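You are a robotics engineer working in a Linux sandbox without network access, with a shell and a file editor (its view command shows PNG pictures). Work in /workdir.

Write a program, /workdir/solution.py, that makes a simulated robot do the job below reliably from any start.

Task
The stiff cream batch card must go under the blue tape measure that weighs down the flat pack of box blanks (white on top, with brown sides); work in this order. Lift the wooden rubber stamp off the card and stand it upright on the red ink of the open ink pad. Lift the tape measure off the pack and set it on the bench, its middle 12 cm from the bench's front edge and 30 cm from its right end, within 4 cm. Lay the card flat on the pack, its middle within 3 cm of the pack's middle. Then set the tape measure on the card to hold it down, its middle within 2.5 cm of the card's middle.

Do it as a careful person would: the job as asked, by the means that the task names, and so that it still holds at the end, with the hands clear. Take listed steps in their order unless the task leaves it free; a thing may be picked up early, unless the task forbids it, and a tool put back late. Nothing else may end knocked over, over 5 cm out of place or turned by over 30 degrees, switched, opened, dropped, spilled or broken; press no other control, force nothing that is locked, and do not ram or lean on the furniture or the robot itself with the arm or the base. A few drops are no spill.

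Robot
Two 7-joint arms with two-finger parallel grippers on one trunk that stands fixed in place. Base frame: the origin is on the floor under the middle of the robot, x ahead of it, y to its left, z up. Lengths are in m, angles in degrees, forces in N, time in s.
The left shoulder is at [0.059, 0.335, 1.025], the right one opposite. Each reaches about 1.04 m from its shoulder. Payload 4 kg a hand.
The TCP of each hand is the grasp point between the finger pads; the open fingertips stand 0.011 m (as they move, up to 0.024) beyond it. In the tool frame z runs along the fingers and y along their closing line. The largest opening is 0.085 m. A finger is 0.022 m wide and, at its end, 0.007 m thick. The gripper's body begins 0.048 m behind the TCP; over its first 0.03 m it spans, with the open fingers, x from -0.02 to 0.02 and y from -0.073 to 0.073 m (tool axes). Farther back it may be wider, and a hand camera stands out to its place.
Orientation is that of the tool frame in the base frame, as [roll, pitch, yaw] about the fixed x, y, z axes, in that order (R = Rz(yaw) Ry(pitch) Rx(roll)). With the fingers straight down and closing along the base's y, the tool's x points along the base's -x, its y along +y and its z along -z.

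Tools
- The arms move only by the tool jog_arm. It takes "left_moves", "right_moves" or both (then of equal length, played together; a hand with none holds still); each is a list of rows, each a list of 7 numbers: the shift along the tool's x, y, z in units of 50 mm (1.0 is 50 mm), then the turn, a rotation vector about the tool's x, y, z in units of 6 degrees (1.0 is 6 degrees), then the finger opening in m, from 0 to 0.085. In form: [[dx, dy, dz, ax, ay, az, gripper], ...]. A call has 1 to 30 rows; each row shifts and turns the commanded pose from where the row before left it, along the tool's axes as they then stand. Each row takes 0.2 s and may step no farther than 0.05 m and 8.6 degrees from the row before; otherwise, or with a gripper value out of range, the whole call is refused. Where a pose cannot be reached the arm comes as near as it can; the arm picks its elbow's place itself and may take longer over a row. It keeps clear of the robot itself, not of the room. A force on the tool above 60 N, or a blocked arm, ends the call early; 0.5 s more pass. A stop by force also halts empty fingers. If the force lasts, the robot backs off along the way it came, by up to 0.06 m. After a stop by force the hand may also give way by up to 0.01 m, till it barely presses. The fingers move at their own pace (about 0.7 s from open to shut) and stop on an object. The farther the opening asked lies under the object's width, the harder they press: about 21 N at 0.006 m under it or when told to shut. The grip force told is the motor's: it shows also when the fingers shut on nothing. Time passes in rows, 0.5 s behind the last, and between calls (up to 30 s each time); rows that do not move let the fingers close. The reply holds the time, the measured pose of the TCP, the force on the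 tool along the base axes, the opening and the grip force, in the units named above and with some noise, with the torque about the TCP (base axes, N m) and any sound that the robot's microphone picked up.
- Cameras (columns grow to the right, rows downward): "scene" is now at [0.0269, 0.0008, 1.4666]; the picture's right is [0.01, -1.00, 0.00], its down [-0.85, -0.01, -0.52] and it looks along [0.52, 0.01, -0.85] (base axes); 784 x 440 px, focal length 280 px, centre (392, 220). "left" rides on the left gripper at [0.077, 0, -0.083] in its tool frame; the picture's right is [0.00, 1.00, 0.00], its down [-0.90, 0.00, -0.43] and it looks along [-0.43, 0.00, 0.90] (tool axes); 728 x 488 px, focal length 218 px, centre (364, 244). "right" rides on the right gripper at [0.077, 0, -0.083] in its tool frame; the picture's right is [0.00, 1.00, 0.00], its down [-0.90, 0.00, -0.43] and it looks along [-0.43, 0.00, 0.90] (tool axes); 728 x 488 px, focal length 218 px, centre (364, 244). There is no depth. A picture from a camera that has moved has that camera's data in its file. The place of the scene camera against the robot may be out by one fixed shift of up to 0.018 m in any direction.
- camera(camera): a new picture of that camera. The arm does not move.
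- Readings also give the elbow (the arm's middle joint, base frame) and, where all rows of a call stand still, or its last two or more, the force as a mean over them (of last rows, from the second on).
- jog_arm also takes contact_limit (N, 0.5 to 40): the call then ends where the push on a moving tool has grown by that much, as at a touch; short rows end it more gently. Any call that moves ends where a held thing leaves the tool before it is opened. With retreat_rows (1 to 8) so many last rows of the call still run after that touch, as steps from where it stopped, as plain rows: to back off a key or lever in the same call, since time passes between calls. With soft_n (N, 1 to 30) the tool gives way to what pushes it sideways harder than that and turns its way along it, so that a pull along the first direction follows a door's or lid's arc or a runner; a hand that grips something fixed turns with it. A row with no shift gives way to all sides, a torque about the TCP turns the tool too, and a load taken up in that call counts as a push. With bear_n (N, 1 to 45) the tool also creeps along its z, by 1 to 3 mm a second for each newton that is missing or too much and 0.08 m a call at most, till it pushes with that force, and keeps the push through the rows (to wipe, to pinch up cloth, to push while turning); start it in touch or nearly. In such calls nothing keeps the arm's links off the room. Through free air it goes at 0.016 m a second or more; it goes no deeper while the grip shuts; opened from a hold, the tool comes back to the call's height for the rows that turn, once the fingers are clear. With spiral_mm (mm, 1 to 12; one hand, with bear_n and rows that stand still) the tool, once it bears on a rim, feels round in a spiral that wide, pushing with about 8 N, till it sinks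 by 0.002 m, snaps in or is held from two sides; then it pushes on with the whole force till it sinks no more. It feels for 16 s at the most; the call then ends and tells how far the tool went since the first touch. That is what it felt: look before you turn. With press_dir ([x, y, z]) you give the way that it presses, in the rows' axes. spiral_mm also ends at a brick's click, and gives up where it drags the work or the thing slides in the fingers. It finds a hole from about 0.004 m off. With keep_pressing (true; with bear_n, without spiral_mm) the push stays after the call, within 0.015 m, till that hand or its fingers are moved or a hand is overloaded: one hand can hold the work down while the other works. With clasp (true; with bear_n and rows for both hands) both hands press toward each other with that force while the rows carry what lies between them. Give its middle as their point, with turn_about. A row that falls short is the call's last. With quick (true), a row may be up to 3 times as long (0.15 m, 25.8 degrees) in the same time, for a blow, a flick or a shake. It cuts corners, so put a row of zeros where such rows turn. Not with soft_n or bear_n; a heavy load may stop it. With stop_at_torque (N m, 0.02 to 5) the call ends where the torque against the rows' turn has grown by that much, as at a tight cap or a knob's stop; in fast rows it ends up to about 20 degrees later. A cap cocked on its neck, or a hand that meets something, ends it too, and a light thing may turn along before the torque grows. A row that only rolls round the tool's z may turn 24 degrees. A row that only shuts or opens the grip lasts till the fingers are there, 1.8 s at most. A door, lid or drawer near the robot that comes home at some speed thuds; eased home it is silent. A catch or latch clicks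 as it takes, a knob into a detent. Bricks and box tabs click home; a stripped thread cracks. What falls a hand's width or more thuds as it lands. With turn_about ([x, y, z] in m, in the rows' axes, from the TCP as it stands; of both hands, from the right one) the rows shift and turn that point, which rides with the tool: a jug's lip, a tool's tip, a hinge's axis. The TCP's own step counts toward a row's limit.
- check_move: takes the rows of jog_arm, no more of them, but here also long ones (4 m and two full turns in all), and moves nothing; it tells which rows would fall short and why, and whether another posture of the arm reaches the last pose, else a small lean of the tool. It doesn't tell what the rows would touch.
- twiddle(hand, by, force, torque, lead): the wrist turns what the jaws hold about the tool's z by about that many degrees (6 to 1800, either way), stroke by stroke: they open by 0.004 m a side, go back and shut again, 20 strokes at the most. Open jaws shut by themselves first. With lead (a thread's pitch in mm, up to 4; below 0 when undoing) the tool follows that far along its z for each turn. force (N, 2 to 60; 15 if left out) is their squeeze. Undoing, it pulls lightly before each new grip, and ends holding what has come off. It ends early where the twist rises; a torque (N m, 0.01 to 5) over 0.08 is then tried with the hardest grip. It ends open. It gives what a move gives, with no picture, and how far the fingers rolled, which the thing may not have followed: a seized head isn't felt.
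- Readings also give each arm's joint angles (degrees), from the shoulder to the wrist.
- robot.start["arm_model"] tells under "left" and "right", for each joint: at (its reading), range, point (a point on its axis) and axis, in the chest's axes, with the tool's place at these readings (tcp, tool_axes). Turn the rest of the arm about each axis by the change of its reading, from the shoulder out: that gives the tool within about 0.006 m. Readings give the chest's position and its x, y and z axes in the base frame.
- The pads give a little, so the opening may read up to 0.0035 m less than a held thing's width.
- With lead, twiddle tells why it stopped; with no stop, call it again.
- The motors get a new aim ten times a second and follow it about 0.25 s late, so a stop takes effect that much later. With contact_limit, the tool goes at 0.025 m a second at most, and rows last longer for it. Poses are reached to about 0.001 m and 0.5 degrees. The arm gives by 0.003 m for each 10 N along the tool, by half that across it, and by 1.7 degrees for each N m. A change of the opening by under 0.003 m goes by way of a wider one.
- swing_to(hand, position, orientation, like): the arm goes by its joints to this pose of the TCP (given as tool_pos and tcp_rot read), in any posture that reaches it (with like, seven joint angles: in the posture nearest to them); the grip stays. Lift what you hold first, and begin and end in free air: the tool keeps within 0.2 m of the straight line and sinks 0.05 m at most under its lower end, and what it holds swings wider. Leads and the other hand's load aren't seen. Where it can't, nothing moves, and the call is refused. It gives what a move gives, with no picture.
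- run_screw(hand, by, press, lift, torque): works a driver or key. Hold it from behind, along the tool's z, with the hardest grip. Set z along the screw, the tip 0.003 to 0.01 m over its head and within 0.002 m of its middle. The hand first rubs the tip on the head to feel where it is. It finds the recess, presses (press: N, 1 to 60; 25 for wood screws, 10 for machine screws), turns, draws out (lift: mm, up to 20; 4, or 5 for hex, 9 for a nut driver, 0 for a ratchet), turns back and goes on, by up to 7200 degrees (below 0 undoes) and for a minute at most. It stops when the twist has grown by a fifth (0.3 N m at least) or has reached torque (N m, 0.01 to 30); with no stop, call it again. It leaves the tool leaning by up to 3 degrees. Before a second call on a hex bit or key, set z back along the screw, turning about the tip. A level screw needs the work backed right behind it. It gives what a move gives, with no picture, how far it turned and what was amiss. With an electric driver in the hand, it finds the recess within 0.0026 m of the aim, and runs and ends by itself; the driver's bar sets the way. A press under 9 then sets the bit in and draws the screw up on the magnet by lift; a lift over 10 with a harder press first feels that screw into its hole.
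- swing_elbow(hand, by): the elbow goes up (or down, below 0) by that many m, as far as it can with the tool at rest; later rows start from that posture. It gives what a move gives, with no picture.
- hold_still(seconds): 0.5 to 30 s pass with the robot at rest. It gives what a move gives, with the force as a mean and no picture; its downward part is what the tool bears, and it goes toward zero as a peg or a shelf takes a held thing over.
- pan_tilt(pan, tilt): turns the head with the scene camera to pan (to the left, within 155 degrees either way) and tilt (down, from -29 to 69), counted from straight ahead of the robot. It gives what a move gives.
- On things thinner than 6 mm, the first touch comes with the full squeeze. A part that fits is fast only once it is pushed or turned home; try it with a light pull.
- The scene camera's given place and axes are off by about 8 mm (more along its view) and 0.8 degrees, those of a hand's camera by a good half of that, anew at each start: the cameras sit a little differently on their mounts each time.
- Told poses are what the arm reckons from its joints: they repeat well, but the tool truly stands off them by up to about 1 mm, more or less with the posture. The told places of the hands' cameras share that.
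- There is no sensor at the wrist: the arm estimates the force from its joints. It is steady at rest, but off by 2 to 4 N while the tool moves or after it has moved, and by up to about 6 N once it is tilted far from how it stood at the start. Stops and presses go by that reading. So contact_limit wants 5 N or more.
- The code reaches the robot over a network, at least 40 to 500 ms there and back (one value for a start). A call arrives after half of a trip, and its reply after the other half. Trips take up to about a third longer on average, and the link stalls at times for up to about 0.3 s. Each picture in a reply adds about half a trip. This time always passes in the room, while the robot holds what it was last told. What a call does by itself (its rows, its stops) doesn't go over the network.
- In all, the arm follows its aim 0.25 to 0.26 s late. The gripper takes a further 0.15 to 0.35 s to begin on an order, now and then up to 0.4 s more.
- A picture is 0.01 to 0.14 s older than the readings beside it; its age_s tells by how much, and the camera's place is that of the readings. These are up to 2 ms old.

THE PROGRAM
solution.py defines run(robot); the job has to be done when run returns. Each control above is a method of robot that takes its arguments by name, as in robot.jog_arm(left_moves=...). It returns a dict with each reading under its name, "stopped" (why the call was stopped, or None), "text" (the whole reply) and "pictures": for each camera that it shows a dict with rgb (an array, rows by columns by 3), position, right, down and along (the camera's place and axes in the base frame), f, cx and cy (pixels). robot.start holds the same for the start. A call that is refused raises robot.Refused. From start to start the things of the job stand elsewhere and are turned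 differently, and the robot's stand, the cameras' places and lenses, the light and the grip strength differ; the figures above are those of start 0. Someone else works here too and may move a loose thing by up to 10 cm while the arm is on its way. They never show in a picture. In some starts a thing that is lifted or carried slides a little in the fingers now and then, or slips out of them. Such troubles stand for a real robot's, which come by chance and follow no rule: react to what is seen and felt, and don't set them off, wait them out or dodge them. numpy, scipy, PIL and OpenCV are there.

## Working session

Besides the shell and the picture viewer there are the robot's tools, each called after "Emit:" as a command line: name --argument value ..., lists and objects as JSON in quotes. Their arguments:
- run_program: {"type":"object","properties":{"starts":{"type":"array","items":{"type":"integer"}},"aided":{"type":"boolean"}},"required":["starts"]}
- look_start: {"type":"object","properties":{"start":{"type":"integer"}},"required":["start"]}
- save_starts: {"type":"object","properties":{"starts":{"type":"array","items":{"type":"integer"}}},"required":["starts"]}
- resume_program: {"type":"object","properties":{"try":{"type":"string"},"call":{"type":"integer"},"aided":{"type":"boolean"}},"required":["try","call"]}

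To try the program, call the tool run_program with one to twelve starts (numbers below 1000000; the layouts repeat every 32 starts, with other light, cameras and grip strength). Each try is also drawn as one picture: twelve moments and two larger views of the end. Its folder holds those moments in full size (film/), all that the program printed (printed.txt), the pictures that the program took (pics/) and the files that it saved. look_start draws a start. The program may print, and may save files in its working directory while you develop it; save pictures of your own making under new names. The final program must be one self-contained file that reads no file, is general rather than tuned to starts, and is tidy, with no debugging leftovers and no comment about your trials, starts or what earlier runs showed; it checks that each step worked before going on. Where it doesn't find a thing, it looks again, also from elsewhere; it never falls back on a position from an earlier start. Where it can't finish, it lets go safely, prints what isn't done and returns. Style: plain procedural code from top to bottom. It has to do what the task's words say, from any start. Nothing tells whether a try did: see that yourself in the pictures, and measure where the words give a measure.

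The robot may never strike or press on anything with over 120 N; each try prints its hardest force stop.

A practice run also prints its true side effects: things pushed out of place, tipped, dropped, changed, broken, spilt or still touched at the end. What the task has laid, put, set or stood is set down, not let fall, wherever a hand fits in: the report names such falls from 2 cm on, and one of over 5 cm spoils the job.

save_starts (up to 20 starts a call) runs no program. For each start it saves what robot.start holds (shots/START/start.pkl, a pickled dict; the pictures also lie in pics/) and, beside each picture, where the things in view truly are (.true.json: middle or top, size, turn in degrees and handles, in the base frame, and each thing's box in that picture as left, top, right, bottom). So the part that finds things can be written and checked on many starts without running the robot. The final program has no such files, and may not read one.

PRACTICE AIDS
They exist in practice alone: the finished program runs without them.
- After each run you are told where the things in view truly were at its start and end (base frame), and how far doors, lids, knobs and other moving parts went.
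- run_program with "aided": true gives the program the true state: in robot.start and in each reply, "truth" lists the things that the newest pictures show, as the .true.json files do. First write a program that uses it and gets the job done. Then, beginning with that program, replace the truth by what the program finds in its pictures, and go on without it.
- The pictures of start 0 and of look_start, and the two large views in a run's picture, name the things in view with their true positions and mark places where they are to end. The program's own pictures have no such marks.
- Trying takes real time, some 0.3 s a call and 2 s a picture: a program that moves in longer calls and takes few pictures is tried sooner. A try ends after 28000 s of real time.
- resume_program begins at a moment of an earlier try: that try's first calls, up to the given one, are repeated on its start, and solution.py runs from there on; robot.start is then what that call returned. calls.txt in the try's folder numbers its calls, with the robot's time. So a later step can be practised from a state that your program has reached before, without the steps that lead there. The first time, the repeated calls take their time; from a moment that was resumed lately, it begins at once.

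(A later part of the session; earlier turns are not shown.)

```bash
cd /workdir && cat build.sh && ./build.sh final && wc -l solution.py && awk 'length>120' solution.py | head && sed -n 1,420p solution.py
```

```text
#!/bin/bash
cd /workdir
cat src/a_head.py src/b_see.py src/c_move.py src/d_survey.py src/e_carry.py src/f_card.py src/g_main.py > clean.py
if [ "$1" = final ]; then cp clean.py solution.py; else cat clean.py src/z_dev.py > solution.py; fi
python -c "import ast;ast.parse(open('solution.py').read())"; python -m pyflakes clean.py 2>/dev/null; wc -l clean.py
1444 clean.py
1444 solution.py
"""Put the batch card under the tape measure that weighs down the pack of box blanks.

The two hand cameras find the things by fitting their outlines to the colours in the pictures.
The card is too thin to take from above, so it is pushed over the bench's edge and pinched there.
Lengths are in m and angles in degrees. A hand's attitude is (yaw, pitch, roll): all zero with
the fingers down and closing along y; pitch leans them towards the yaw's heading.
"""
import cv2
import numpy as np
from scipy.optimize import least_squares
from scipy.spatial import cKDTree
from scipy.spatial.transform import Rotation

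# The things: length, width, height.
SIZE = {
    "stamp": (0.062, 0.032, 0.078),
    "ink": (0.096, 0.058, 0.014),
    "tape": (0.070, 0.032, 0.067),
    "card": (0.127, 0.076, 0.0006),
    "pack": (0.151, 0.111, 0.040),
}
KNOB_HEIGHT = 0.062
USUAL_BENCH_HEIGHT = 0.78           # only the first guess; the cameras measure it
TAPE_SPOT = (0.12, 0.30)            # from the bench's front edge and from its right end

# The robot.
HANDS = ("left", "right")
SIDE = {"left": 1, "right": -1}
OTHER = {"left": "right", "right": "left"}
SHOULDER = {"left": np.array([0.059, 0.335, 1.025]), "right": np.array([0.059, -0.335, 1.025])}
HAND_LENGTH = 0.31                  # from the wrist joint to the TCP
ARM_REACH = 0.72                    # from the shoulder to the wrist joint
FINGER_HALF_WIDTH = 0.011
PARKED_POSTURE = (-29, 6, 13, 107, -45, 67, 100)        # joint angles: elbow up, wrist not flipped
PINCH_POSTURE = (-20, 70, 0, 125, -95, 90, -60)         # joint angles: the right hand level and low
FINGERS_DOWN = np.diag([-1.0, 1.0, -1.0])
UP = np.array([0.0, 0.0, 1.0])


class GiveUp(Exception):
    """The job cannot be finished."""


# ---------------------------------------------------------------- geometry

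def heading(yaw):
    return np.array([np.cos(np.radians(yaw)), np.sin(np.radians(yaw)), 0.0])


def turned(yaw):
    return np.column_stack([heading(yaw), heading(yaw + 90), UP])


def wrap(angle, period=360):
    return (angle + period / 2) % period - period / 2


def tool_axes(attitude):
    return Rotation.from_euler("ZYX", np.multiply(attitude, [1, -1, 1]), degrees=True).as_matrix() @ FINGERS_DOWN


def attitude_of(axes, near_yaw):
    yaw, pitch, roll = Rotation.from_matrix(axes @ FINGERS_DOWN).as_euler("ZYX", degrees=True)
    return np.array([near_yaw + wrap(yaw - near_yaw), -pitch, roll])


def in_frame(frame, point):
    """A point in the axes of a thing or of the bench; both have an origin "at" and a "yaw"."""
    return (point - frame["at"]) @ turned(frame["yaw"])


def from_frame(frame, point):
    return frame["at"] + np.asarray(point, float) @ turned(frame["yaw"]).T


def distance(a, b):
    return float(np.linalg.norm((a - b)[:2]))


def slab(length, width, low, high):
    return np.array([[x * length / 2, y * width / 2, z] for z in (high, low)
                     for x, y in ((1, 1), (-1, 1), (-1, -1), (1, -1))])


def lathed(*profile):
    return np.array([radius * heading(a) + z * UP for z, radius in profile for a in range(0, 360, 30)])


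def tape_case():
    length, width, height = SIZE["tape"]
    rim = [(length / 2 * c, height / 2 * (1 + s)) for c, s, _ in map(heading, range(0, 360, 20))]
    rim += [(0.031, 0.0), (-0.031, 0.0)]
    return np.array([[x, y, z] for x, z in rim for y in (0.001 - width / 2, width / 2 - 0.001)])


# Each thing as convex parts, standing on the origin with its length along x.
PARTS = {
    "stamp": [slab(0.060, 0.0285, 0.004, 0.016),
              lathed((0.016, 0.007), (0.038, 0.007)),
              lathed((0.038, 0.007), (0.053, 0.014), (0.063, 0.016), (0.071, 0.013), (0.077, 0.006))],
    "ink": [slab(*SIZE["ink"][:2], SIZE["ink"][2], SIZE["ink"][2])],
    "tape": [tape_case()],
    "card": [slab(*SIZE["card"][:2], 0.0, SIZE["card"][2])],
    "pack": [slab(*SIZE["pack"][:2], 0.0, SIZE["pack"][2])],
}
# A lying stamp has its label uppermost, which leaves only the ends of its block looking wooden.
LYING_PARTS = dict(PARTS, stamp=[slab(0.006, 0.0285, 0.004, 0.016) + [x, 0, 0] for x in (-0.027, 0.027)]
                   + PARTS["stamp"][1:])


def placed(thing, points):
    """Points of the upright thing where it is now. A lying thing has its top towards its -y."""
    points = np.asarray(points, float)
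    if thing["lying"]:
        _, width, height = SIZE[thing["name"]]
        points = points[..., [0, 2, 1]] * [1, -1, 1] + [0, height / 2, width / 2]
    return from_frame(thing, points)


def extent(thing):
    length, width, height = SIZE[thing["name"]]
    return np.array([length, height, width] if thing["lying"] else [length, width, height])


def top_of(thing):
    return thing["at"][2] + extent(thing)[2]


def is_over(thing, point, margin=0.0):
    return bool(np.all(np.abs(in_frame(thing, point))[:2] <= extent(thing)[:2] / 2 + margin))


def rests_on(thing, support):
    return is_over(support, thing["at"]) and abs(thing["at"][2] - top_of(support)) < 0.005 and not thing["lying"]


def has_stayed(before, now, margin=0.012):
    return (now is not None and now["lying"] == before["lying"] and np.linalg.norm(now["at"] - before["at"]) < margin
            and abs(wrap(now["yaw"] - before["yaw"], 360 if now["lying"] else 180)) < 15)


def gap_to(thing, points):
    half = extent(thing) / 2
    return np.linalg.norm(np.maximum(np.abs(in_frame(thing, points) - half * UP) - half, 0.0), axis=-1)


def tool_pose(readings, hand):
    axes = Rotation.from_euler("xyz", readings[hand + "_tcp_rot"], degrees=True).as_matrix()
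    return np.array(readings[hand + "_tool_pos"]), axes


def tip_length(opening):
    """How far the fingertips stand beyond the TCP."""
    return np.interp(opening, [0.0, 0.05, 0.07, 0.085], [0.0237, 0.0205, 0.016, 0.011])


def hand_balls(opening):
    """Balls that cover the fingers, gripper, camera and wrist: x, y, z in the tool frame and radius."""
    balls = [(0, side * y, z, radius) for side in (1, -1) for y, z, radius in
             ((opening / 2 + 0.004, 0.010, 0.012), (opening / 2 + 0.010, -0.020, 0.017), (0.052, -0.062, 0.023))]
    balls += [(0, 0, z, 0.046) for z in (-0.095, -0.15, -0.2, -0.25, -0.3)]
    return np.array(balls + [(0.077, 0, -0.085, 0.03), (0.045, 0, -0.155, 0.045)])


# ---------------------------------------------------------------- pictures

def to_pixels(view, points):
    ahead = (points - view["eye"]) @ view["axes"].T
    return view["centre"] + view["f"] * ahead[..., :2] / np.maximum(ahead[..., 2:], 1e-3)


def sample(view, image, points):
    """What an image of this view holds at a grid of points in the room; zero outside the picture."""
    pixels = np.clip(to_pixels(view, points), -9, 9999).astype(np.float32)
    return cv2.remap(image.astype(np.float32), pixels, None, cv2.INTER_LINEAR)


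def grid_of(frame, xs, ys, z=0.0):
    return from_frame(frame, np.stack(np.broadcast_arrays(xs[:, None], ys[None, :], z), -1))


def colours(rgb, level):
    """Masks of the colours that matter; level is how bright the bench's green is."""
    hue, tint, bright = cv2.split(cv2.cvtColor(np.float32(rgb / 255), cv2.COLOR_RGB2HSV))
    lit, chroma = bright > 0.45 * level, tint * bright / level
    masks = {
        "green": (hue > 125) & (hue < 185) & (tint > 0.22) & lit,
        "white": (tint < 0.22) & (bright > min(1.02 * level, 0.85)),
        "tan": (hue > 18) & (hue < 62) & (tint > 0.22) & (chroma > 0.23),
        "red": ((hue < 16) | (hue > 340)) & (tint > 0.22) & (chroma > 0.28),
        "blue": (hue > 200) & (hue < 250) & (tint > 0.25) & lit,
    }
    masks["dark"] = ~np.any(list(masks.values()), axis=0) & ((tint < 0.4) | ~lit)
    deepest_tan = np.percentile(tint[masks["tan"]], 85) if masks["tan"].any() else 0.0
    masks["wood"] = masks["tan"] & (tint > min(0.58 * deepest_tan, 0.32))       # not shaded paper in warm light
    return masks


def evidence(name, masks):
    """For each pixel 1 where it speaks for the thing, -1 where against, 0 where it may hide it."""
    tape = masks["blue"] | masks["dark"]
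    own, hiding = {
        "stamp": (masks["wood"], masks["dark"] | masks["tan"]),
        "ink": (masks["red"], masks["tan"]),
        "tape": (tape, np.zeros_like(tape)),
        "card": (masks["white"], masks["tan"]),
        "pack": (~(masks["green"] | tape), tape),
    }[name]
    return np.where(own, 1, np.where(hiding, 0, -1)).astype(np.float32)


def unhidden(view, hand, readings):
    """The pixels that neither the camera's own fingers nor the other arm cover."""
    rows, columns = view["rgb"].shape[:2]
    seen = np.ones((rows, columns), np.uint8)
    gap = 965 * readings[hand + "_gripper_width"]
    tips, palm = 4 + gap / 6, 185 - 0.83 * gap
    finger = np.array([(gap - 16, tips), (gap + 32, tips), (gap + 70, 56), (gap + 150, 60), (columns, 400),
                       (0, 400), (0, palm), (gap - 16, palm)])
    for side in (1, -1):
        cv2.fillPoly(seen, [np.int32(view["centre"] + finger * [side, 1])], 0)
    tcp, axes = tool_pose(readings, OTHER[hand])
    wrist = tcp - HAND_LENGTH * axes[:, 2]
    balls = [(tcp + axes @ ball[:3], ball[3]) for ball in hand_balls(readings[OTHER[hand] + "_gripper_width"])]
    balls += [(point, 0.05) for point in np.linspace(wrist, readings[OTHER[hand] + "_elbow"], 9)]
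    pixels = np.stack(np.meshgrid(np.arange(columns), np.arange(rows)), -1)
    rays = np.dstack([(pixels - view["centre"]) / view["f"], np.ones((rows, columns))]) @ view["axes"]
    rays /= np.linalg.norm(rays, axis=2, keepdims=True)
    for point, radius in balls:
        offset = point - view["eye"]
        seen[rays @ offset > np.sqrt(max(offset @ offset - (radius + 0.004) ** 2, 0.0))] = 0
    return seen.astype(np.float32)


def mounted(view, error):
    """The view with its camera shifted and turned by the error of its mount."""
    eye, axes = view["told"]
    return dict(view, eye=eye + error[:3] @ axes, axes=Rotation.from_rotvec(error[3:]).as_matrix() @ axes)


def view_of(job, hand, picture):
    view = {"hand": hand, "rgb": picture["rgb"], "f": picture["f"],
            "centre": np.array([picture["cx"], picture["cy"]]) - 0.5,
            "told": (np.array(picture["position"]), np.array([picture[a] for a in ("right", "down", "along")]))}
    view = mounted(view, job["mount"][hand])
    green = colours(view["rgb"], 0.6)["green"]
    view["level"] = np.median(view["rgb"][green, 1]) / 255 if green.any() else 0.7
    view["masks"] = colours(cv2.GaussianBlur(view["rgb"], (0, 0), 0.7), view["level"])
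    view["seen"] = unhidden(view, hand, job["readings"])
    return view


def take_view(job, hand):
    return view_of(job, hand, job["robot"].camera(camera=hand)["pictures"][hand])


# ---------------------------------------------------------------- finding things

LIKENESS_NEEDED = 0.5
LIKENESS_SURE = 0.72
CARD_LIKENESS_ELSEWHERE = 0.8       # white boxes can pass for the card at less
PRINT_MATCH_NEEDED = 0.62           # where the card was last seen
PRINT_MATCH_SURE = 0.78
# A colour that the thing must show, and the least shares: of that colour, of green around it, of it in view.
TELLTALES = {
    "stamp": ("wood", 0.5, 0.0, 0.5),
    "ink": ("red", 0.5, 0.0, 0.35),
    "tape": ("blue", 0.008, 0.0, 0.5),
    "card": ("white", 0.5, 0.3, 0.35),
    "pack": ("white", 0.3, 0.5, 0.45),
}


def cut_out(view, name, parts):
    """An enlarged piece of the view around a thing's parts, or None if they are out of the picture."""
    pixels = to_pixels(view, np.vstack(parts))
    low, high = pixels.min(0), pixels.max(0)
    span = (high - low).max()
    if span > 600 or np.any(high < 0) or np.any(low > view["rgb"].shape[1::-1]):
        return None
    zoom = 130 / span
    corner = (low + high) / 2 - span
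    warp = np.column_stack([np.eye(2), -corner]) * zoom
    rgb = cv2.warpAffine(cv2.GaussianBlur(view["rgb"], (0, 0), 0.5), warp, (260, 260))
    seen = cv2.warpAffine(view["seen"], warp, (260, 260))
    masks = colours(rgb, view["level"])
    says = evidence(name, masks) * seen
    return dict(view, centre=(view["centre"] - corner) * zoom, f=view["f"] * zoom, masks=masks, seen=seen,
                says=says, soft=cv2.GaussianBlur(says, (0, 0), 1.5), weight=1 / np.sqrt(zoom))


def silhouette(piece, parts):
    mask = np.zeros(piece["seen"].shape, np.uint8)
    for part in parts:
        pixels = np.int32(np.clip(to_pixels(piece, part), -999, 1999) * 16)
        cv2.fillConvexPoly(mask, cv2.convexHull(pixels), 255, cv2.LINE_AA, 4)
    return mask


def parts_of(thing):
    return [placed(thing, part) for part in (LYING_PARTS if thing["lying"] else PARTS)[thing["name"]]]


def overlap(pieces, parts):
    return sum(piece["weight"] * np.vdot(piece["soft"], silhouette(piece, parts)) for piece in pieces)


def likeness(pieces, thing):
    """How well the thing's outline is filled with its colours, less how far these go on around it."""
    colour, least_colour, least_green, least_in_view = TELLTALES[thing["name"]]
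    inside, around, coloured, green, in_view = [], [], [], [], 0.0
    for piece in pieces:
        away = cv2.distanceTransform(np.uint8(silhouette(piece, parts_of(thing)) < 128), cv2.DIST_L2, 3)
        body, ring = away == 0, (away > 4) & (away < 12) & (piece["seen"] > 0.5)
        speaking = body & (np.abs(piece["says"]) > 0.5)
        inside.append(piece["says"][speaking])
        coloured.append(piece["masks"][colour][speaking])
        around.append(piece["says"][ring] > 0)
        green.append(piece["masks"]["green"][ring])
        in_view = max(in_view, speaking.sum() / max(body.sum(), 1) if ring.any() else 0.0)
    if in_view < least_in_view:
        return 0.0
    inside, around, coloured, green = (np.concatenate(part).mean() for part in (inside, around, coloured, green))
    return float(inside - around) if coloured >= least_colour and green >= least_green else 0.0


def fit(views, thing, any_yaw=False):
    """The thing moved to where its outline best covers its colours, with its "likeness" there."""
    pieces = [piece for piece in (cut_out(view, thing["name"], parts_of(thing)) for view in views) if piece]
    if any_yaw:
        turns = [dict(thing, yaw=float(yaw)) for yaw in range(0, 360 if thing["lying"] else 180, 15)]
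        if thing["lying"]:              # the place guessed may be that of its top end
            turns += [dict(t, at=from_frame(t, [0.0, 0.016, 0.0])) for t in turns]
        thing = max(turns, key=lambda t: overlap(pieces, parts_of(t)))
    shifts = [heading(a) for a in range(0, 360, 45)]
    best = overlap(pieces, parts_of(thing))
    area = sum(piece["weight"] * silhouette(piece, parts_of(thing)).sum() for piece in pieces)
    for step in (0.008, 0.004, 0.002, 0.001, 0.0005, 0.00025):
        share = step / SIZE[thing["name"]][0]
        for _ in range(8):
            tries = [dict(thing, at=thing["at"] + step * shift) for shift in shifts]
            tries += [dict(thing, yaw=thing["yaw"] + sign * np.degrees(2 * share)) for sign in (1, -1)]
            scores = [overlap(pieces, parts_of(t)) for t in tries]
            if max(scores) <= best + 0.03 * area * share:
                break
            best, thing = max(scores), tries[int(np.argmax(scores))]
    return dict(thing, likeness=likeness(pieces, thing))


def likely_places(views, bench, name, height):
    """Places on the bench where a patch of about the thing's size and colour shows at this height."""
    cell = 0.004
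    points = grid_of(bench, np.arange(-0.06, 0.56, cell), np.arange(0.0, 1.25, cell), height)
    own = seen = 0.0
    for view in views:
        says = evidence(name, view["masks"])
        says = says >= 0 if name in ("card", "pack") else says > 0      # something may stand on these two
        if name == "tape":
            says = says * 0.5 + view["masks"]["blue"]
        own = own + sample(view, says * view["seen"], points)
        seen = seen + sample(view, view["seen"], points)
    own = own / np.maximum(seen, 1.0)
    size = np.sqrt(SIZE[name][0] * SIZE[name][1]) / cell
    patch = cv2.GaussianBlur(own, (0, 0), 0.3 * size) - cv2.GaussianBlur(own, (0, 0), 0.6 * size)
    patch[:int(0.06 / cell)] = 0
    peaks = np.argwhere((patch == cv2.dilate(patch, np.ones((9, 9)))) & (patch > 0.06))
    return [points[i, j] for i, j in sorted(peaks, key=lambda p: -patch[p[0], p[1]])[:8]]


def supports(job, name):
    """What the thing may rest on besides the bench."""
    names = {"stamp": ("ink", "pack"), "tape": ("pack", "ink")}.get(name, ())
    return [job["things"][n] for n in names if n in job["things"]]


def support_under(job, name, point):
    return next((thing for thing in supports(job, name) if is_over(thing, point, 0.004)), None)


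def floor_under(job, name, point):
    support = support_under(job, name, point)
    return top_of(support) if support else job["bench"]["at"][2]


def guesses(job, views, name):
    """All the places and ways in which the thing may rest, the last known one first."""
    bench = job["bench"]
    if name in job["things"]:
        known = job["things"][name]
        yield dict(known, at=np.array([*known["at"][:2], floor_under(job, name, known["at"])])), False
    for support in [None] + supports(job, name):
        floor = top_of(support) if support else bench["at"][2]
        middle = floor - bench["at"][2] + SIZE[name][2] * (0.3 if name == "stamp" else 0.7)
        for place in likely_places(views, bench, name, middle):
            if support is None or is_over(support, place, 0.03):
                for lying in (False, True) if name in ("stamp", "tape") else (False,):
                    yield {"name": name, "at": np.array([*place[:2], floor]), "yaw": 0.0, "lying": lying}, True


def is_in_view(view, thing):
    return sample(view, view["seen"], np.vstack(parts_of(thing))[None]).min() > 0.5


def has_room(job, thing):
    """Whether its middle is over the bench, at a place where nothing else is known to stand."""
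    pack = job["things"].get("pack")
    under_pack = thing["name"] == "card" and pack is not None and is_over(pack, thing["at"], 0.03)
    in_clutter = job["clutter"].query(thing["at"] + 0.03 * UP)[0] < 0.012
    return in_frame(job["bench"], thing["at"])[0] > 0 and not under_pack and not in_clutter


def candidates(job, views, name):
    """The guesses that hold up when fitted, each with whether it is new."""
    for guess, is_new in guesses(job, views, name):
        thing = fit(views, guess, is_new)
        if thing["likeness"] > 0.2 and (is_new or distance(thing["at"], guess["at"]) > 0.005):
            thing = fit(views, thing, is_new)
        rests = abs(thing["at"][2] - floor_under(job, name, thing["at"])) < 0.002
        whole = not is_new or any(is_in_view(view, thing) for view in views)
        if rests and whole and thing["likeness"] > LIKENESS_NEEDED and has_room(job, thing):
```

```bash
cd /workdir && sed -n 420,800p solution.py
```

```text
        if rests and whole and thing["likeness"] > LIKENESS_NEEDED and has_room(job, thing):
            yield thing, is_new


def search(job, views, name, needed_elsewhere=LIKENESS_NEEDED):
    """The best candidate, or None; the nearer to where the thing was last seen, the more it counts."""
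    best, best_score = None, 0.0
    for thing, is_new in candidates(job, views, name):
        if not is_new and thing["likeness"] > max(LIKENESS_SURE, needed_elsewhere):
            return thing
        away = distance(thing["at"], job["things"].get(name, thing)["at"])
        score = thing["likeness"] - LIKENESS_NEEDED + (0.0 if is_new else 0.12) - 2 * max(away - 0.13, 0.0)
        if score > best_score and (away < 0.012 or thing["likeness"] > needed_elsewhere):
            best, best_score = thing, score
    return best


def print_on(view, frame, half_length, half_width):
    """Level pictures, a pixel to the millimetre, of dark strokes on white paper, of that paper and of colours."""
    points = grid_of(frame, *(np.arange(-half, half + 1) / 1000 for half in (half_length, half_width)))
    grey = sample(view, view["rgb"].min(2) * view["seen"], points)
    paper = cv2.morphologyEx(grey, cv2.MORPH_CLOSE, np.ones((7, 7), np.uint8))
    bare = cv2.erode(np.float32(paper > 0.65 * np.percentile(paper, 95)), np.ones((5, 5), np.uint8))
    dark = 1 - grey / np.maximum(paper, 1)
    grain = np.median(dark[bare > 0]) if bare.any() else 0.0
    strokes = np.float32(np.clip(dark - 3 * grain - 0.01, 0.0, 0.4) ** 0.6 * bare)
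    coloured = sample(view, (view["masks"]["green"] | view["masks"]["red"]) * view["seen"], points)
    return cv2.GaussianBlur(strokes, (0, 0), 1.0), bare, coloured


def match_print(job, view):
    """The best place on the pack for the card's print, or None."""
    pack, pattern = job["things"]["pack"], job["print"]
    top = dict(pack, at=pack["at"] + SIZE["pack"][2] * UP)
    seen = print_on(view, top, 150, 150)
    whole, sheet = np.sum(pattern ** 2), np.ones_like(pattern)
    best, best_score = None, 0.0
    for turn in np.arange(0, 360, 1.5):
        warp = cv2.getRotationMatrix2D((150, 150), -turn, 1)
        strokes, bare, coloured = (cv2.warpAffine(image, warp, image.shape) for image in seen)
        expected = np.maximum(cv2.matchTemplate(bare, pattern ** 2, cv2.TM_CCORR), 0.5 * whole)
        present = cv2.matchTemplate(strokes ** 2, sheet, cv2.TM_CCORR) + 0.02 * whole
        scores = cv2.matchTemplate(strokes, pattern, cv2.TM_CCORR) / np.sqrt(expected * present)
        scores *= np.minimum(2 * cv2.matchTemplate(bare, sheet, cv2.TM_CCORR) / sheet.size, 1.0)
        scores -= 6 * cv2.matchTemplate(coloured, sheet, cv2.TM_CCORR) / sheet.size
        offset = np.unravel_index(scores.argmax(), scores.shape) - (np.array(scores.shape) - 1) / 2
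        at = from_frame(dict(top, yaw=pack["yaw"] + turn), [*offset / 1000, 0.0])
        if scores.max() > best_score and is_over(pack, at):
            best_score = scores.max()
            best = {"name": "card", "at": at, "yaw": pack["yaw"] + turn, "lying": False, "likeness": best_score}
    return best


def card_on_pack(job, views):
    """The card found by its print, since its outline is lost against the pack's white; or None."""
    before = job["things"]["card"]
    matches = [card for card in (match_print(job, view) for view in views) if card
               and card["likeness"] > (PRINT_MATCH_NEEDED if has_stayed(before, card) else PRINT_MATCH_SURE)]
    return max(matches, key=lambda card: card["likeness"], default=None)


def card_is_lifted(job):
    return job["things"]["card"]["at"][2] > job["bench"]["at"][2] + 0.02


def sight(job, views, name):
    """Note where the views show the thing, and return it; or None if they do not."""
    before = job["things"].get(name)
    if name != "card" or job["print"] is None:
        thing = search(job, views, name)
    elif card_is_lifted(job):
        thing = card_on_pack(job, views) or search(job, views, name, CARD_LIKENESS_ELSEWHERE)
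    else:
        thing = search(job, views, name, CARD_LIKENESS_ELSEWHERE) or card_on_pack(job, views)
    if name == "pack" and has_stayed(before, thing, 0.015) and is_over(before, job["things"]["card"]["at"], 0.02):
        return before                   # measured before the card blurred its outline
    if thing:
        job["things"][name] = thing
    return thing


def edge_line(inside, seen, across, along):
    """The straight edge where the green begins in the columns of a grid: its offset and slope."""
    solid = cv2.erode(np.uint8(inside > 0.5), np.ones((6, 1), np.uint8), anchor=(0, 0))
    first = solid.argmax(0)
    columns = np.flatnonzero((first > 4) & (seen[first - 4, np.arange(len(along))] > 0.99))
    if len(columns) < 20:
        return None
    places, offsets = along[columns], across[first[columns]] - (across[1] - across[0]) / 2
    slopes = np.linspace(-0.3, 0.3, 121)
    misses = offsets - slopes[:, None] * places
    misses = np.abs(misses - np.median(misses, axis=1, keepdims=True))
    straight = misses[np.argmax((misses < 0.003).sum(1))] < 0.004
    return np.polyfit(places[straight], offsets[straight], 1)[::-1] if straight.sum() >= 20 else None


def find_bench(views, height):
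    """The frame of the bench's top: origin at the front right corner, x to the back, y to the left."""
    xs, ys = np.arange(0.25, 0.95, 0.0015), np.arange(-0.95, 0.6, 0.0015)
    points = grid_of({"at": height * UP, "yaw": 0.0}, xs, ys)
    seen = sum(sample(view, view["seen"], points) for view in views)
    green = sum(sample(view, view["masks"]["green"] * view["seen"], points) for view in views) / np.maximum(seen, 1)
    front = edge_line(green, seen, xs, ys)
    if front is None:
        return None
    near = (xs > front[0] + 0.01) & (xs < front[0] + 0.22)
    end = edge_line(green[near].T, seen[near].T, ys, xs[near])
    if end is None:
        return None
    x = (front[0] + front[1] * end[0]) / (1 - front[1] * end[1])
    return {"at": np.array([x, end[0] + end[1] * x, height]), "yaw": -np.degrees(np.arctan(front[1]))}


# ---------------------------------------------------------------- moving

def tcp_of(job, hand):
    return np.array(job["readings"][hand + "_tool_pos"])


def wrist_offset(hand, tcp, attitude):
    return tcp - HAND_LENGTH * tool_axes(attitude)[:, 2] - SHOULDER[hand]


def within_reach(hand, tcp, attitude):
    """The TCP drawn towards the shoulder as far as the arm's length calls for."""
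    offset = wrist_offset(hand, tcp, attitude)
    level = np.linalg.norm(offset[:2])
    spare = np.sqrt(max((ARM_REACH - 0.005) ** 2 - offset[2] ** 2, 0.0)) - level
    return tcp + min(spare, 0.0) * np.array([*offset[:2], 0.0]) / level


def steps_along(job, hand, path, step, turn):
    """Short steps from where the hand is through a path of (TCP, attitude) pairs."""
    poses = [(tcp_of(job, hand), job["attitude"][hand])]
    for tcp, attitude in path:
        from_tcp, from_attitude = poses[-1]
        count = int(max(np.linalg.norm(tcp - from_tcp) / step, np.linalg.norm(attitude - from_attitude) / turn)) + 1
        poses += list(zip(np.linspace(from_tcp, tcp, count + 1), np.linspace(from_attitude, attitude, count + 1)))[1:]
    return poses


def rows_of(poses, opening):
    rows = []
    for (tcp, attitude), (next_tcp, next_attitude) in zip(poses, poses[1:]):
        axes = tool_axes(attitude)
        turn = Rotation.from_matrix(axes.T @ tool_axes(next_attitude)).as_rotvec(degrees=True)
        rows.append([*((next_tcp - tcp) @ axes / 0.05).tolist(), *(turn / 6).tolist(), float(opening)])
    return rows


def play(job, hand, poses, **options):
    """Jog through the poses. Returns why the robot stopped early, or None."""
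    rows = rows_of(poses, job["opening"][hand])
    for first in range(0, len(rows), 30):
        part = rows[first:first + 30]
        job["readings"] = job["robot"].jog_arm(**{hand + "_moves": part}, **options)
        midway_yaw = poses[first + len(part) // 2][1][0]
        job["attitude"][hand] = attitude_of(tool_pose(job["readings"], hand)[1], midway_yaw)
        if job["readings"]["stopped"]:
            return job["readings"]["stopped"]
    return None


def move(job, hand, tcp, attitude=None, step=0.03, turn=6.0, **options):
    attitude = job["attitude"][hand] if attitude is None else np.array(attitude, float)
    return play(job, hand, steps_along(job, hand, [(tcp, attitude)], step, turn), **options)


def is_at(job, hand, tcp, attitude, tolerance=0.004):
    return (np.linalg.norm(tcp_of(job, hand) - tcp) < tolerance
            and np.abs(job["attitude"][hand] - attitude).max() < 3)


def can_follow(job, hand, path):
    poses = steps_along(job, hand, path, 0.2, 40.0)
    try:
        reply = job["robot"].check_move(**{hand + "_moves": rows_of(poses, job["opening"][hand])})
    except job["robot"].Refused:
        return False
    return "every row is in reach" in reply["text"]


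def set_fingers(job, hand, opening):
    """Open or shut the fingers and return how far apart they then are."""
    job["opening"][hand] = opening
    play(job, hand, [(tcp_of(job, hand), job["attitude"][hand])] * 6)
    return job["readings"][hand + "_gripper_width"]


def route(job, hand, tcp, attitude):
    """A path to the pose that stays above what stands on the bench."""
    clear = job["bench"]["at"][2] + 0.19
    ends = [(tcp_of(job, hand), job["attitude"][hand]), (tcp, np.array(attitude, float))]
    if distance(ends[0][0], tcp) < 0.04 and np.abs(ends[0][1] - ends[1][1]).max() < 20:
        return ends[1:]
    raised = [(within_reach(hand, point + max(clear - point[2], 0.0) * UP, angles), angles) for point, angles in ends]
    return raised + ends[1:]


def travel(job, hand, tcp, attitude):
    """Take the empty hand to a pose. Returns whether it got there."""
    poses = steps_along(job, hand, route(job, hand, tcp, attitude), 0.036, 7.5)
    poses[1:-1] = [(within_reach(hand, point, angles), angles) for point, angles in poses[1:-1]]
    steps = steps_along(job, hand, poses[1:], 0.048, 8.4)
    if play(job, hand, steps) is None and not is_at(job, hand, tcp, attitude, 0.002):
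        move(job, hand, tcp, attitude)
    return is_at(job, hand, tcp, attitude)


def swing(job, hand, tcp, attitude, posture):
    """Go by the joints, in the posture nearest to the one given. Returns whether the hand got there."""
    angles = Rotation.from_matrix(tool_axes(attitude)).as_euler("xyz", degrees=True)
    try:
        job["readings"] = job["robot"].swing_to(hand=hand, position=tcp.tolist(), orientation=angles.tolist(),
                                                like=list(posture))
    except job["robot"].Refused:
        return False
    job["attitude"][hand] = attitude_of(tool_pose(job["readings"], hand)[1], attitude[0])
    return is_at(job, hand, tcp, attitude, 0.01)


def facing(hand, bearing, lean):
    """The attitude with the fingers leaning towards a bearing and the camera above them."""
    return np.array([bearing + 180.0 * SIDE[hand], -lean, 0.0])


def bearing_to(hand, point):
    offset = point - SHOULDER[hand]
    return np.degrees(np.arctan2(offset[1], offset[0]))


def easy_attitude(hand, tcp, axes):
    """The attitude of these tool axes, with its yaw in the range that the wrist can roll through."""
    return attitude_of(axes, bearing_to(hand, tcp) + 170 * SIDE[hand])


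def backed_off(point, attitude, gap):
    return point - gap * tool_axes(attitude)[:, 2]


def is_contorted(job, hand):
    """Whether the hand lies on its side or the wrist has flipped over, which leaves it little room to turn."""
    joints = job["readings"][hand + "_joint angles"]
    return abs(job["attitude"][hand][2]) > 45 or joints[5] < 0 or abs(joints[4]) > 120


def stand_by(job, hand):
    """Park the hand high on its own side, where its camera watches the other hand's work."""
    post = np.array([0.47, 0.42 * SIDE[hand], job["bench"]["at"][2] + 0.3])
    attitude = facing(hand, -40 * SIDE[hand], 40)
    job["opening"][hand] = 0.085
    if abs(job["attitude"][hand][2]) < 45 and not is_at(job, hand, post, attitude, 0.02):
        travel(job, hand, post, attitude)
    if is_contorted(job, hand) or not is_at(job, hand, post, attitude, 0.02):
        if tcp_of(job, hand)[2] < post[2] - 0.13:
            move(job, hand, np.array([*tcp_of(job, hand)[:2], post[2] - 0.1]))
        swing(job, hand, post, attitude, PARKED_POSTURE)


# ---------------------------------------------------------------- choosing how to move

MOST_COST = 8.0                     # a dearer way would brush against something


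def crowding(job, poses, balls, handled=None):
    """A cost for how near the balls, which ride with the tool, come to the bench and to what stands on it."""
    tcps, attitudes = (np.array(column) for column in zip(*poses))
    centres = tcps[:, None] + balls[:, :3] @ tool_axes(attitudes).transpose(0, 2, 1)
    gaps = [gap_to(thing, centres) for name, thing in job["things"].items() if name not in (handled, "card")]
    gaps += [centres[..., 2] - job["bench"]["at"][2] + 0.008]
    gaps += [job["clutter"].query(centres, distance_upper_bound=0.07)[0]]
    return 60 * np.maximum(0.015 + balls[:, 3] - np.min(gaps, axis=1), 0.0).sum()


def strain(hand, poses):
    """A cost for how far the poses stretch the arm, roll the wrist and lean the hand."""
    wrists = np.array([wrist_offset(hand, tcp, attitude) for tcp, attitude in poses])
    yaws, pitches, rolls = np.transpose([attitude for _, attitude in poses])
    reach = np.linalg.norm(wrists, axis=1).max()
    roll = np.abs(yaws - np.degrees(np.arctan2(wrists[:, 1], wrists[:, 0])) - 180 * SIDE[hand]).max()
    if reach > ARM_REACH or np.abs(rolls).max() > 90:
        return np.inf
    return 12 * max(reach - 0.65, 0.0) + (roll / 150) ** 2 + np.abs(pitches).max() / 80


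def choose(job, options):
    """The cheapest option whose hand can follow its path, with the other hand parked; or None.

    A way that has been tried before at the same place costs more.
    """
    def cost(option):
        tcp, attitude = option["path"][1]
        return option["cost"] + sum(distance(tcp, tried_tcp) < 0.012 and np.abs(attitude - tried_attitude).max() < 15
                                    for tried_tcp, tried_attitude in job["tried"])

    for option in sorted(options, key=cost)[:40]:
        hand, path = option["hand"], option["path"]
        if option["cost"] < MOST_COST:
            stand_by(job, OTHER[hand])
            if can_follow(job, hand, route(job, hand, *path[0]) + path[1:]):
                job["tried"].append(path[1])
                return option
    return None


# ---------------------------------------------------------------- looking around

OVERVIEWS = ((0.2, 0, 32), (0.25, 25, 40), (0.3, -25, 25))      # the hands' y, bearing and lean
CALIBRATION_LOOKS = ((-60, 15), (60, 30), (150, 0))             # swing about the place and lean
CLOSE_LOOKS = ((0, 20), (60, 30), (-50, 20), (20, 10), (100, 15), (-20, 25), (45, 20))
BENEATH = {"stamp": ("ink",), "card": ("pack",), "tape": ("pack", "card")}


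def overview(job, y, bearing, lean):
    """A view of the whole bench from each hand."""
    for hand in HANDS:
        job["opening"][hand] = 0.085
        tcp = np.array([0.44, y * SIDE[hand], job["bench"]["at"][2] + 0.32])
        travel(job, hand, tcp, facing(hand, bearing * SIDE[hand], lean))
    return [take_view(job, hand) for hand in HANDS]


def hover_over(job, hand, point, swing_by, lean, least_gap=0.2):
    """Point the fingers at a place from some way off, so that the camera sees it ahead of them."""
    attitude = facing(hand, bearing_to(hand, point) - swing_by * SIDE[hand], lean)
    for gap in np.arange(least_gap, 0.35, 0.02):
        tcp = within_reach(hand, backed_off(point, attitude, gap), attitude)
        if crowding(job, [(tcp, attitude)], hand_balls(0.085)) == 0:
            break
    job["opening"][hand] = 0.085
    travel(job, hand, tcp, attitude)


def have_moved(job, *names):
    """A last look with both hands where they are. Only a clear change is noted and counts."""
    views = [take_view(job, hand) for hand in HANDS] if names else []
    moved = False
    for name in names:
        before = job["things"][name]
        now = sight(job, views, name)
        if now is None or now["likeness"] < LIKENESS_SURE or has_stayed(before, now, 0.02):
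            job["things"][name] = before
        else:
            moved = True
    return moved


def find(job, name):
    """Look at the thing and at what it rests on, from ever new sides until a look bears out the one before."""
    things, views, missing = job["things"], [], [name]
    for attempt, (swing_by, lean) in enumerate(CLOSE_LOOKS):
        before = things[name]
        names = [n for n in BENEATH.get(name, ()) if distance(things[n]["at"], before["at"]) < 0.15] + [name]
        hand = sorted(HANDS, key=lambda h: distance(SHOULDER[h], before["at"]))[attempt in (3, 5)]
        reading_print = "card" in names and card_is_lifted(job) and (name == "card" or name not in missing)
        stand_by(job, OTHER[hand])
        hover_over(job, hand, before["at"], swing_by, lean, 0.1 if reading_print else 0.2)
        views = [take_view(job, hand)] + views[:1]
        missing = [n for n in names if not sight(job, views, n)]
        if not missing and has_stayed(before, things[name], 0.02):
            return views[0]
        if missing and attempt in (2, 4):
            stand_by(job, hand)
            wide_views = overview(job, *OVERVIEWS[attempt // 4])
            for n in missing:
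                sight(job, wide_views, n)
    raise GiveUp("cannot see the " + (missing or names)[-1])


def adjust_cameras(job, sightings):
    """Solve for the errors of the camera mounts and the bench's height.

    Each sighting is a view, a thing's name and the pixel of its middle. Returns the share of them that agree.
    """
    names = sorted({name for _, name, _ in sightings})

    def misses(x):
        places = {name: np.array([*x[13 + 2 * i:15 + 2 * i], x[12] + SIZE[name][2]]) for i, name in enumerate(names)}
        errors = dict(zip(HANDS, x[:12].reshape(2, 6)))
        seen = [to_pixels(mounted(view, errors[view["hand"]]), places[name]) - pixel for view, name, pixel in sightings]
        return np.concatenate(seen + [0.5 * x[:12] / np.tile([0.004] * 3 + [0.007] * 3, 2)])
```

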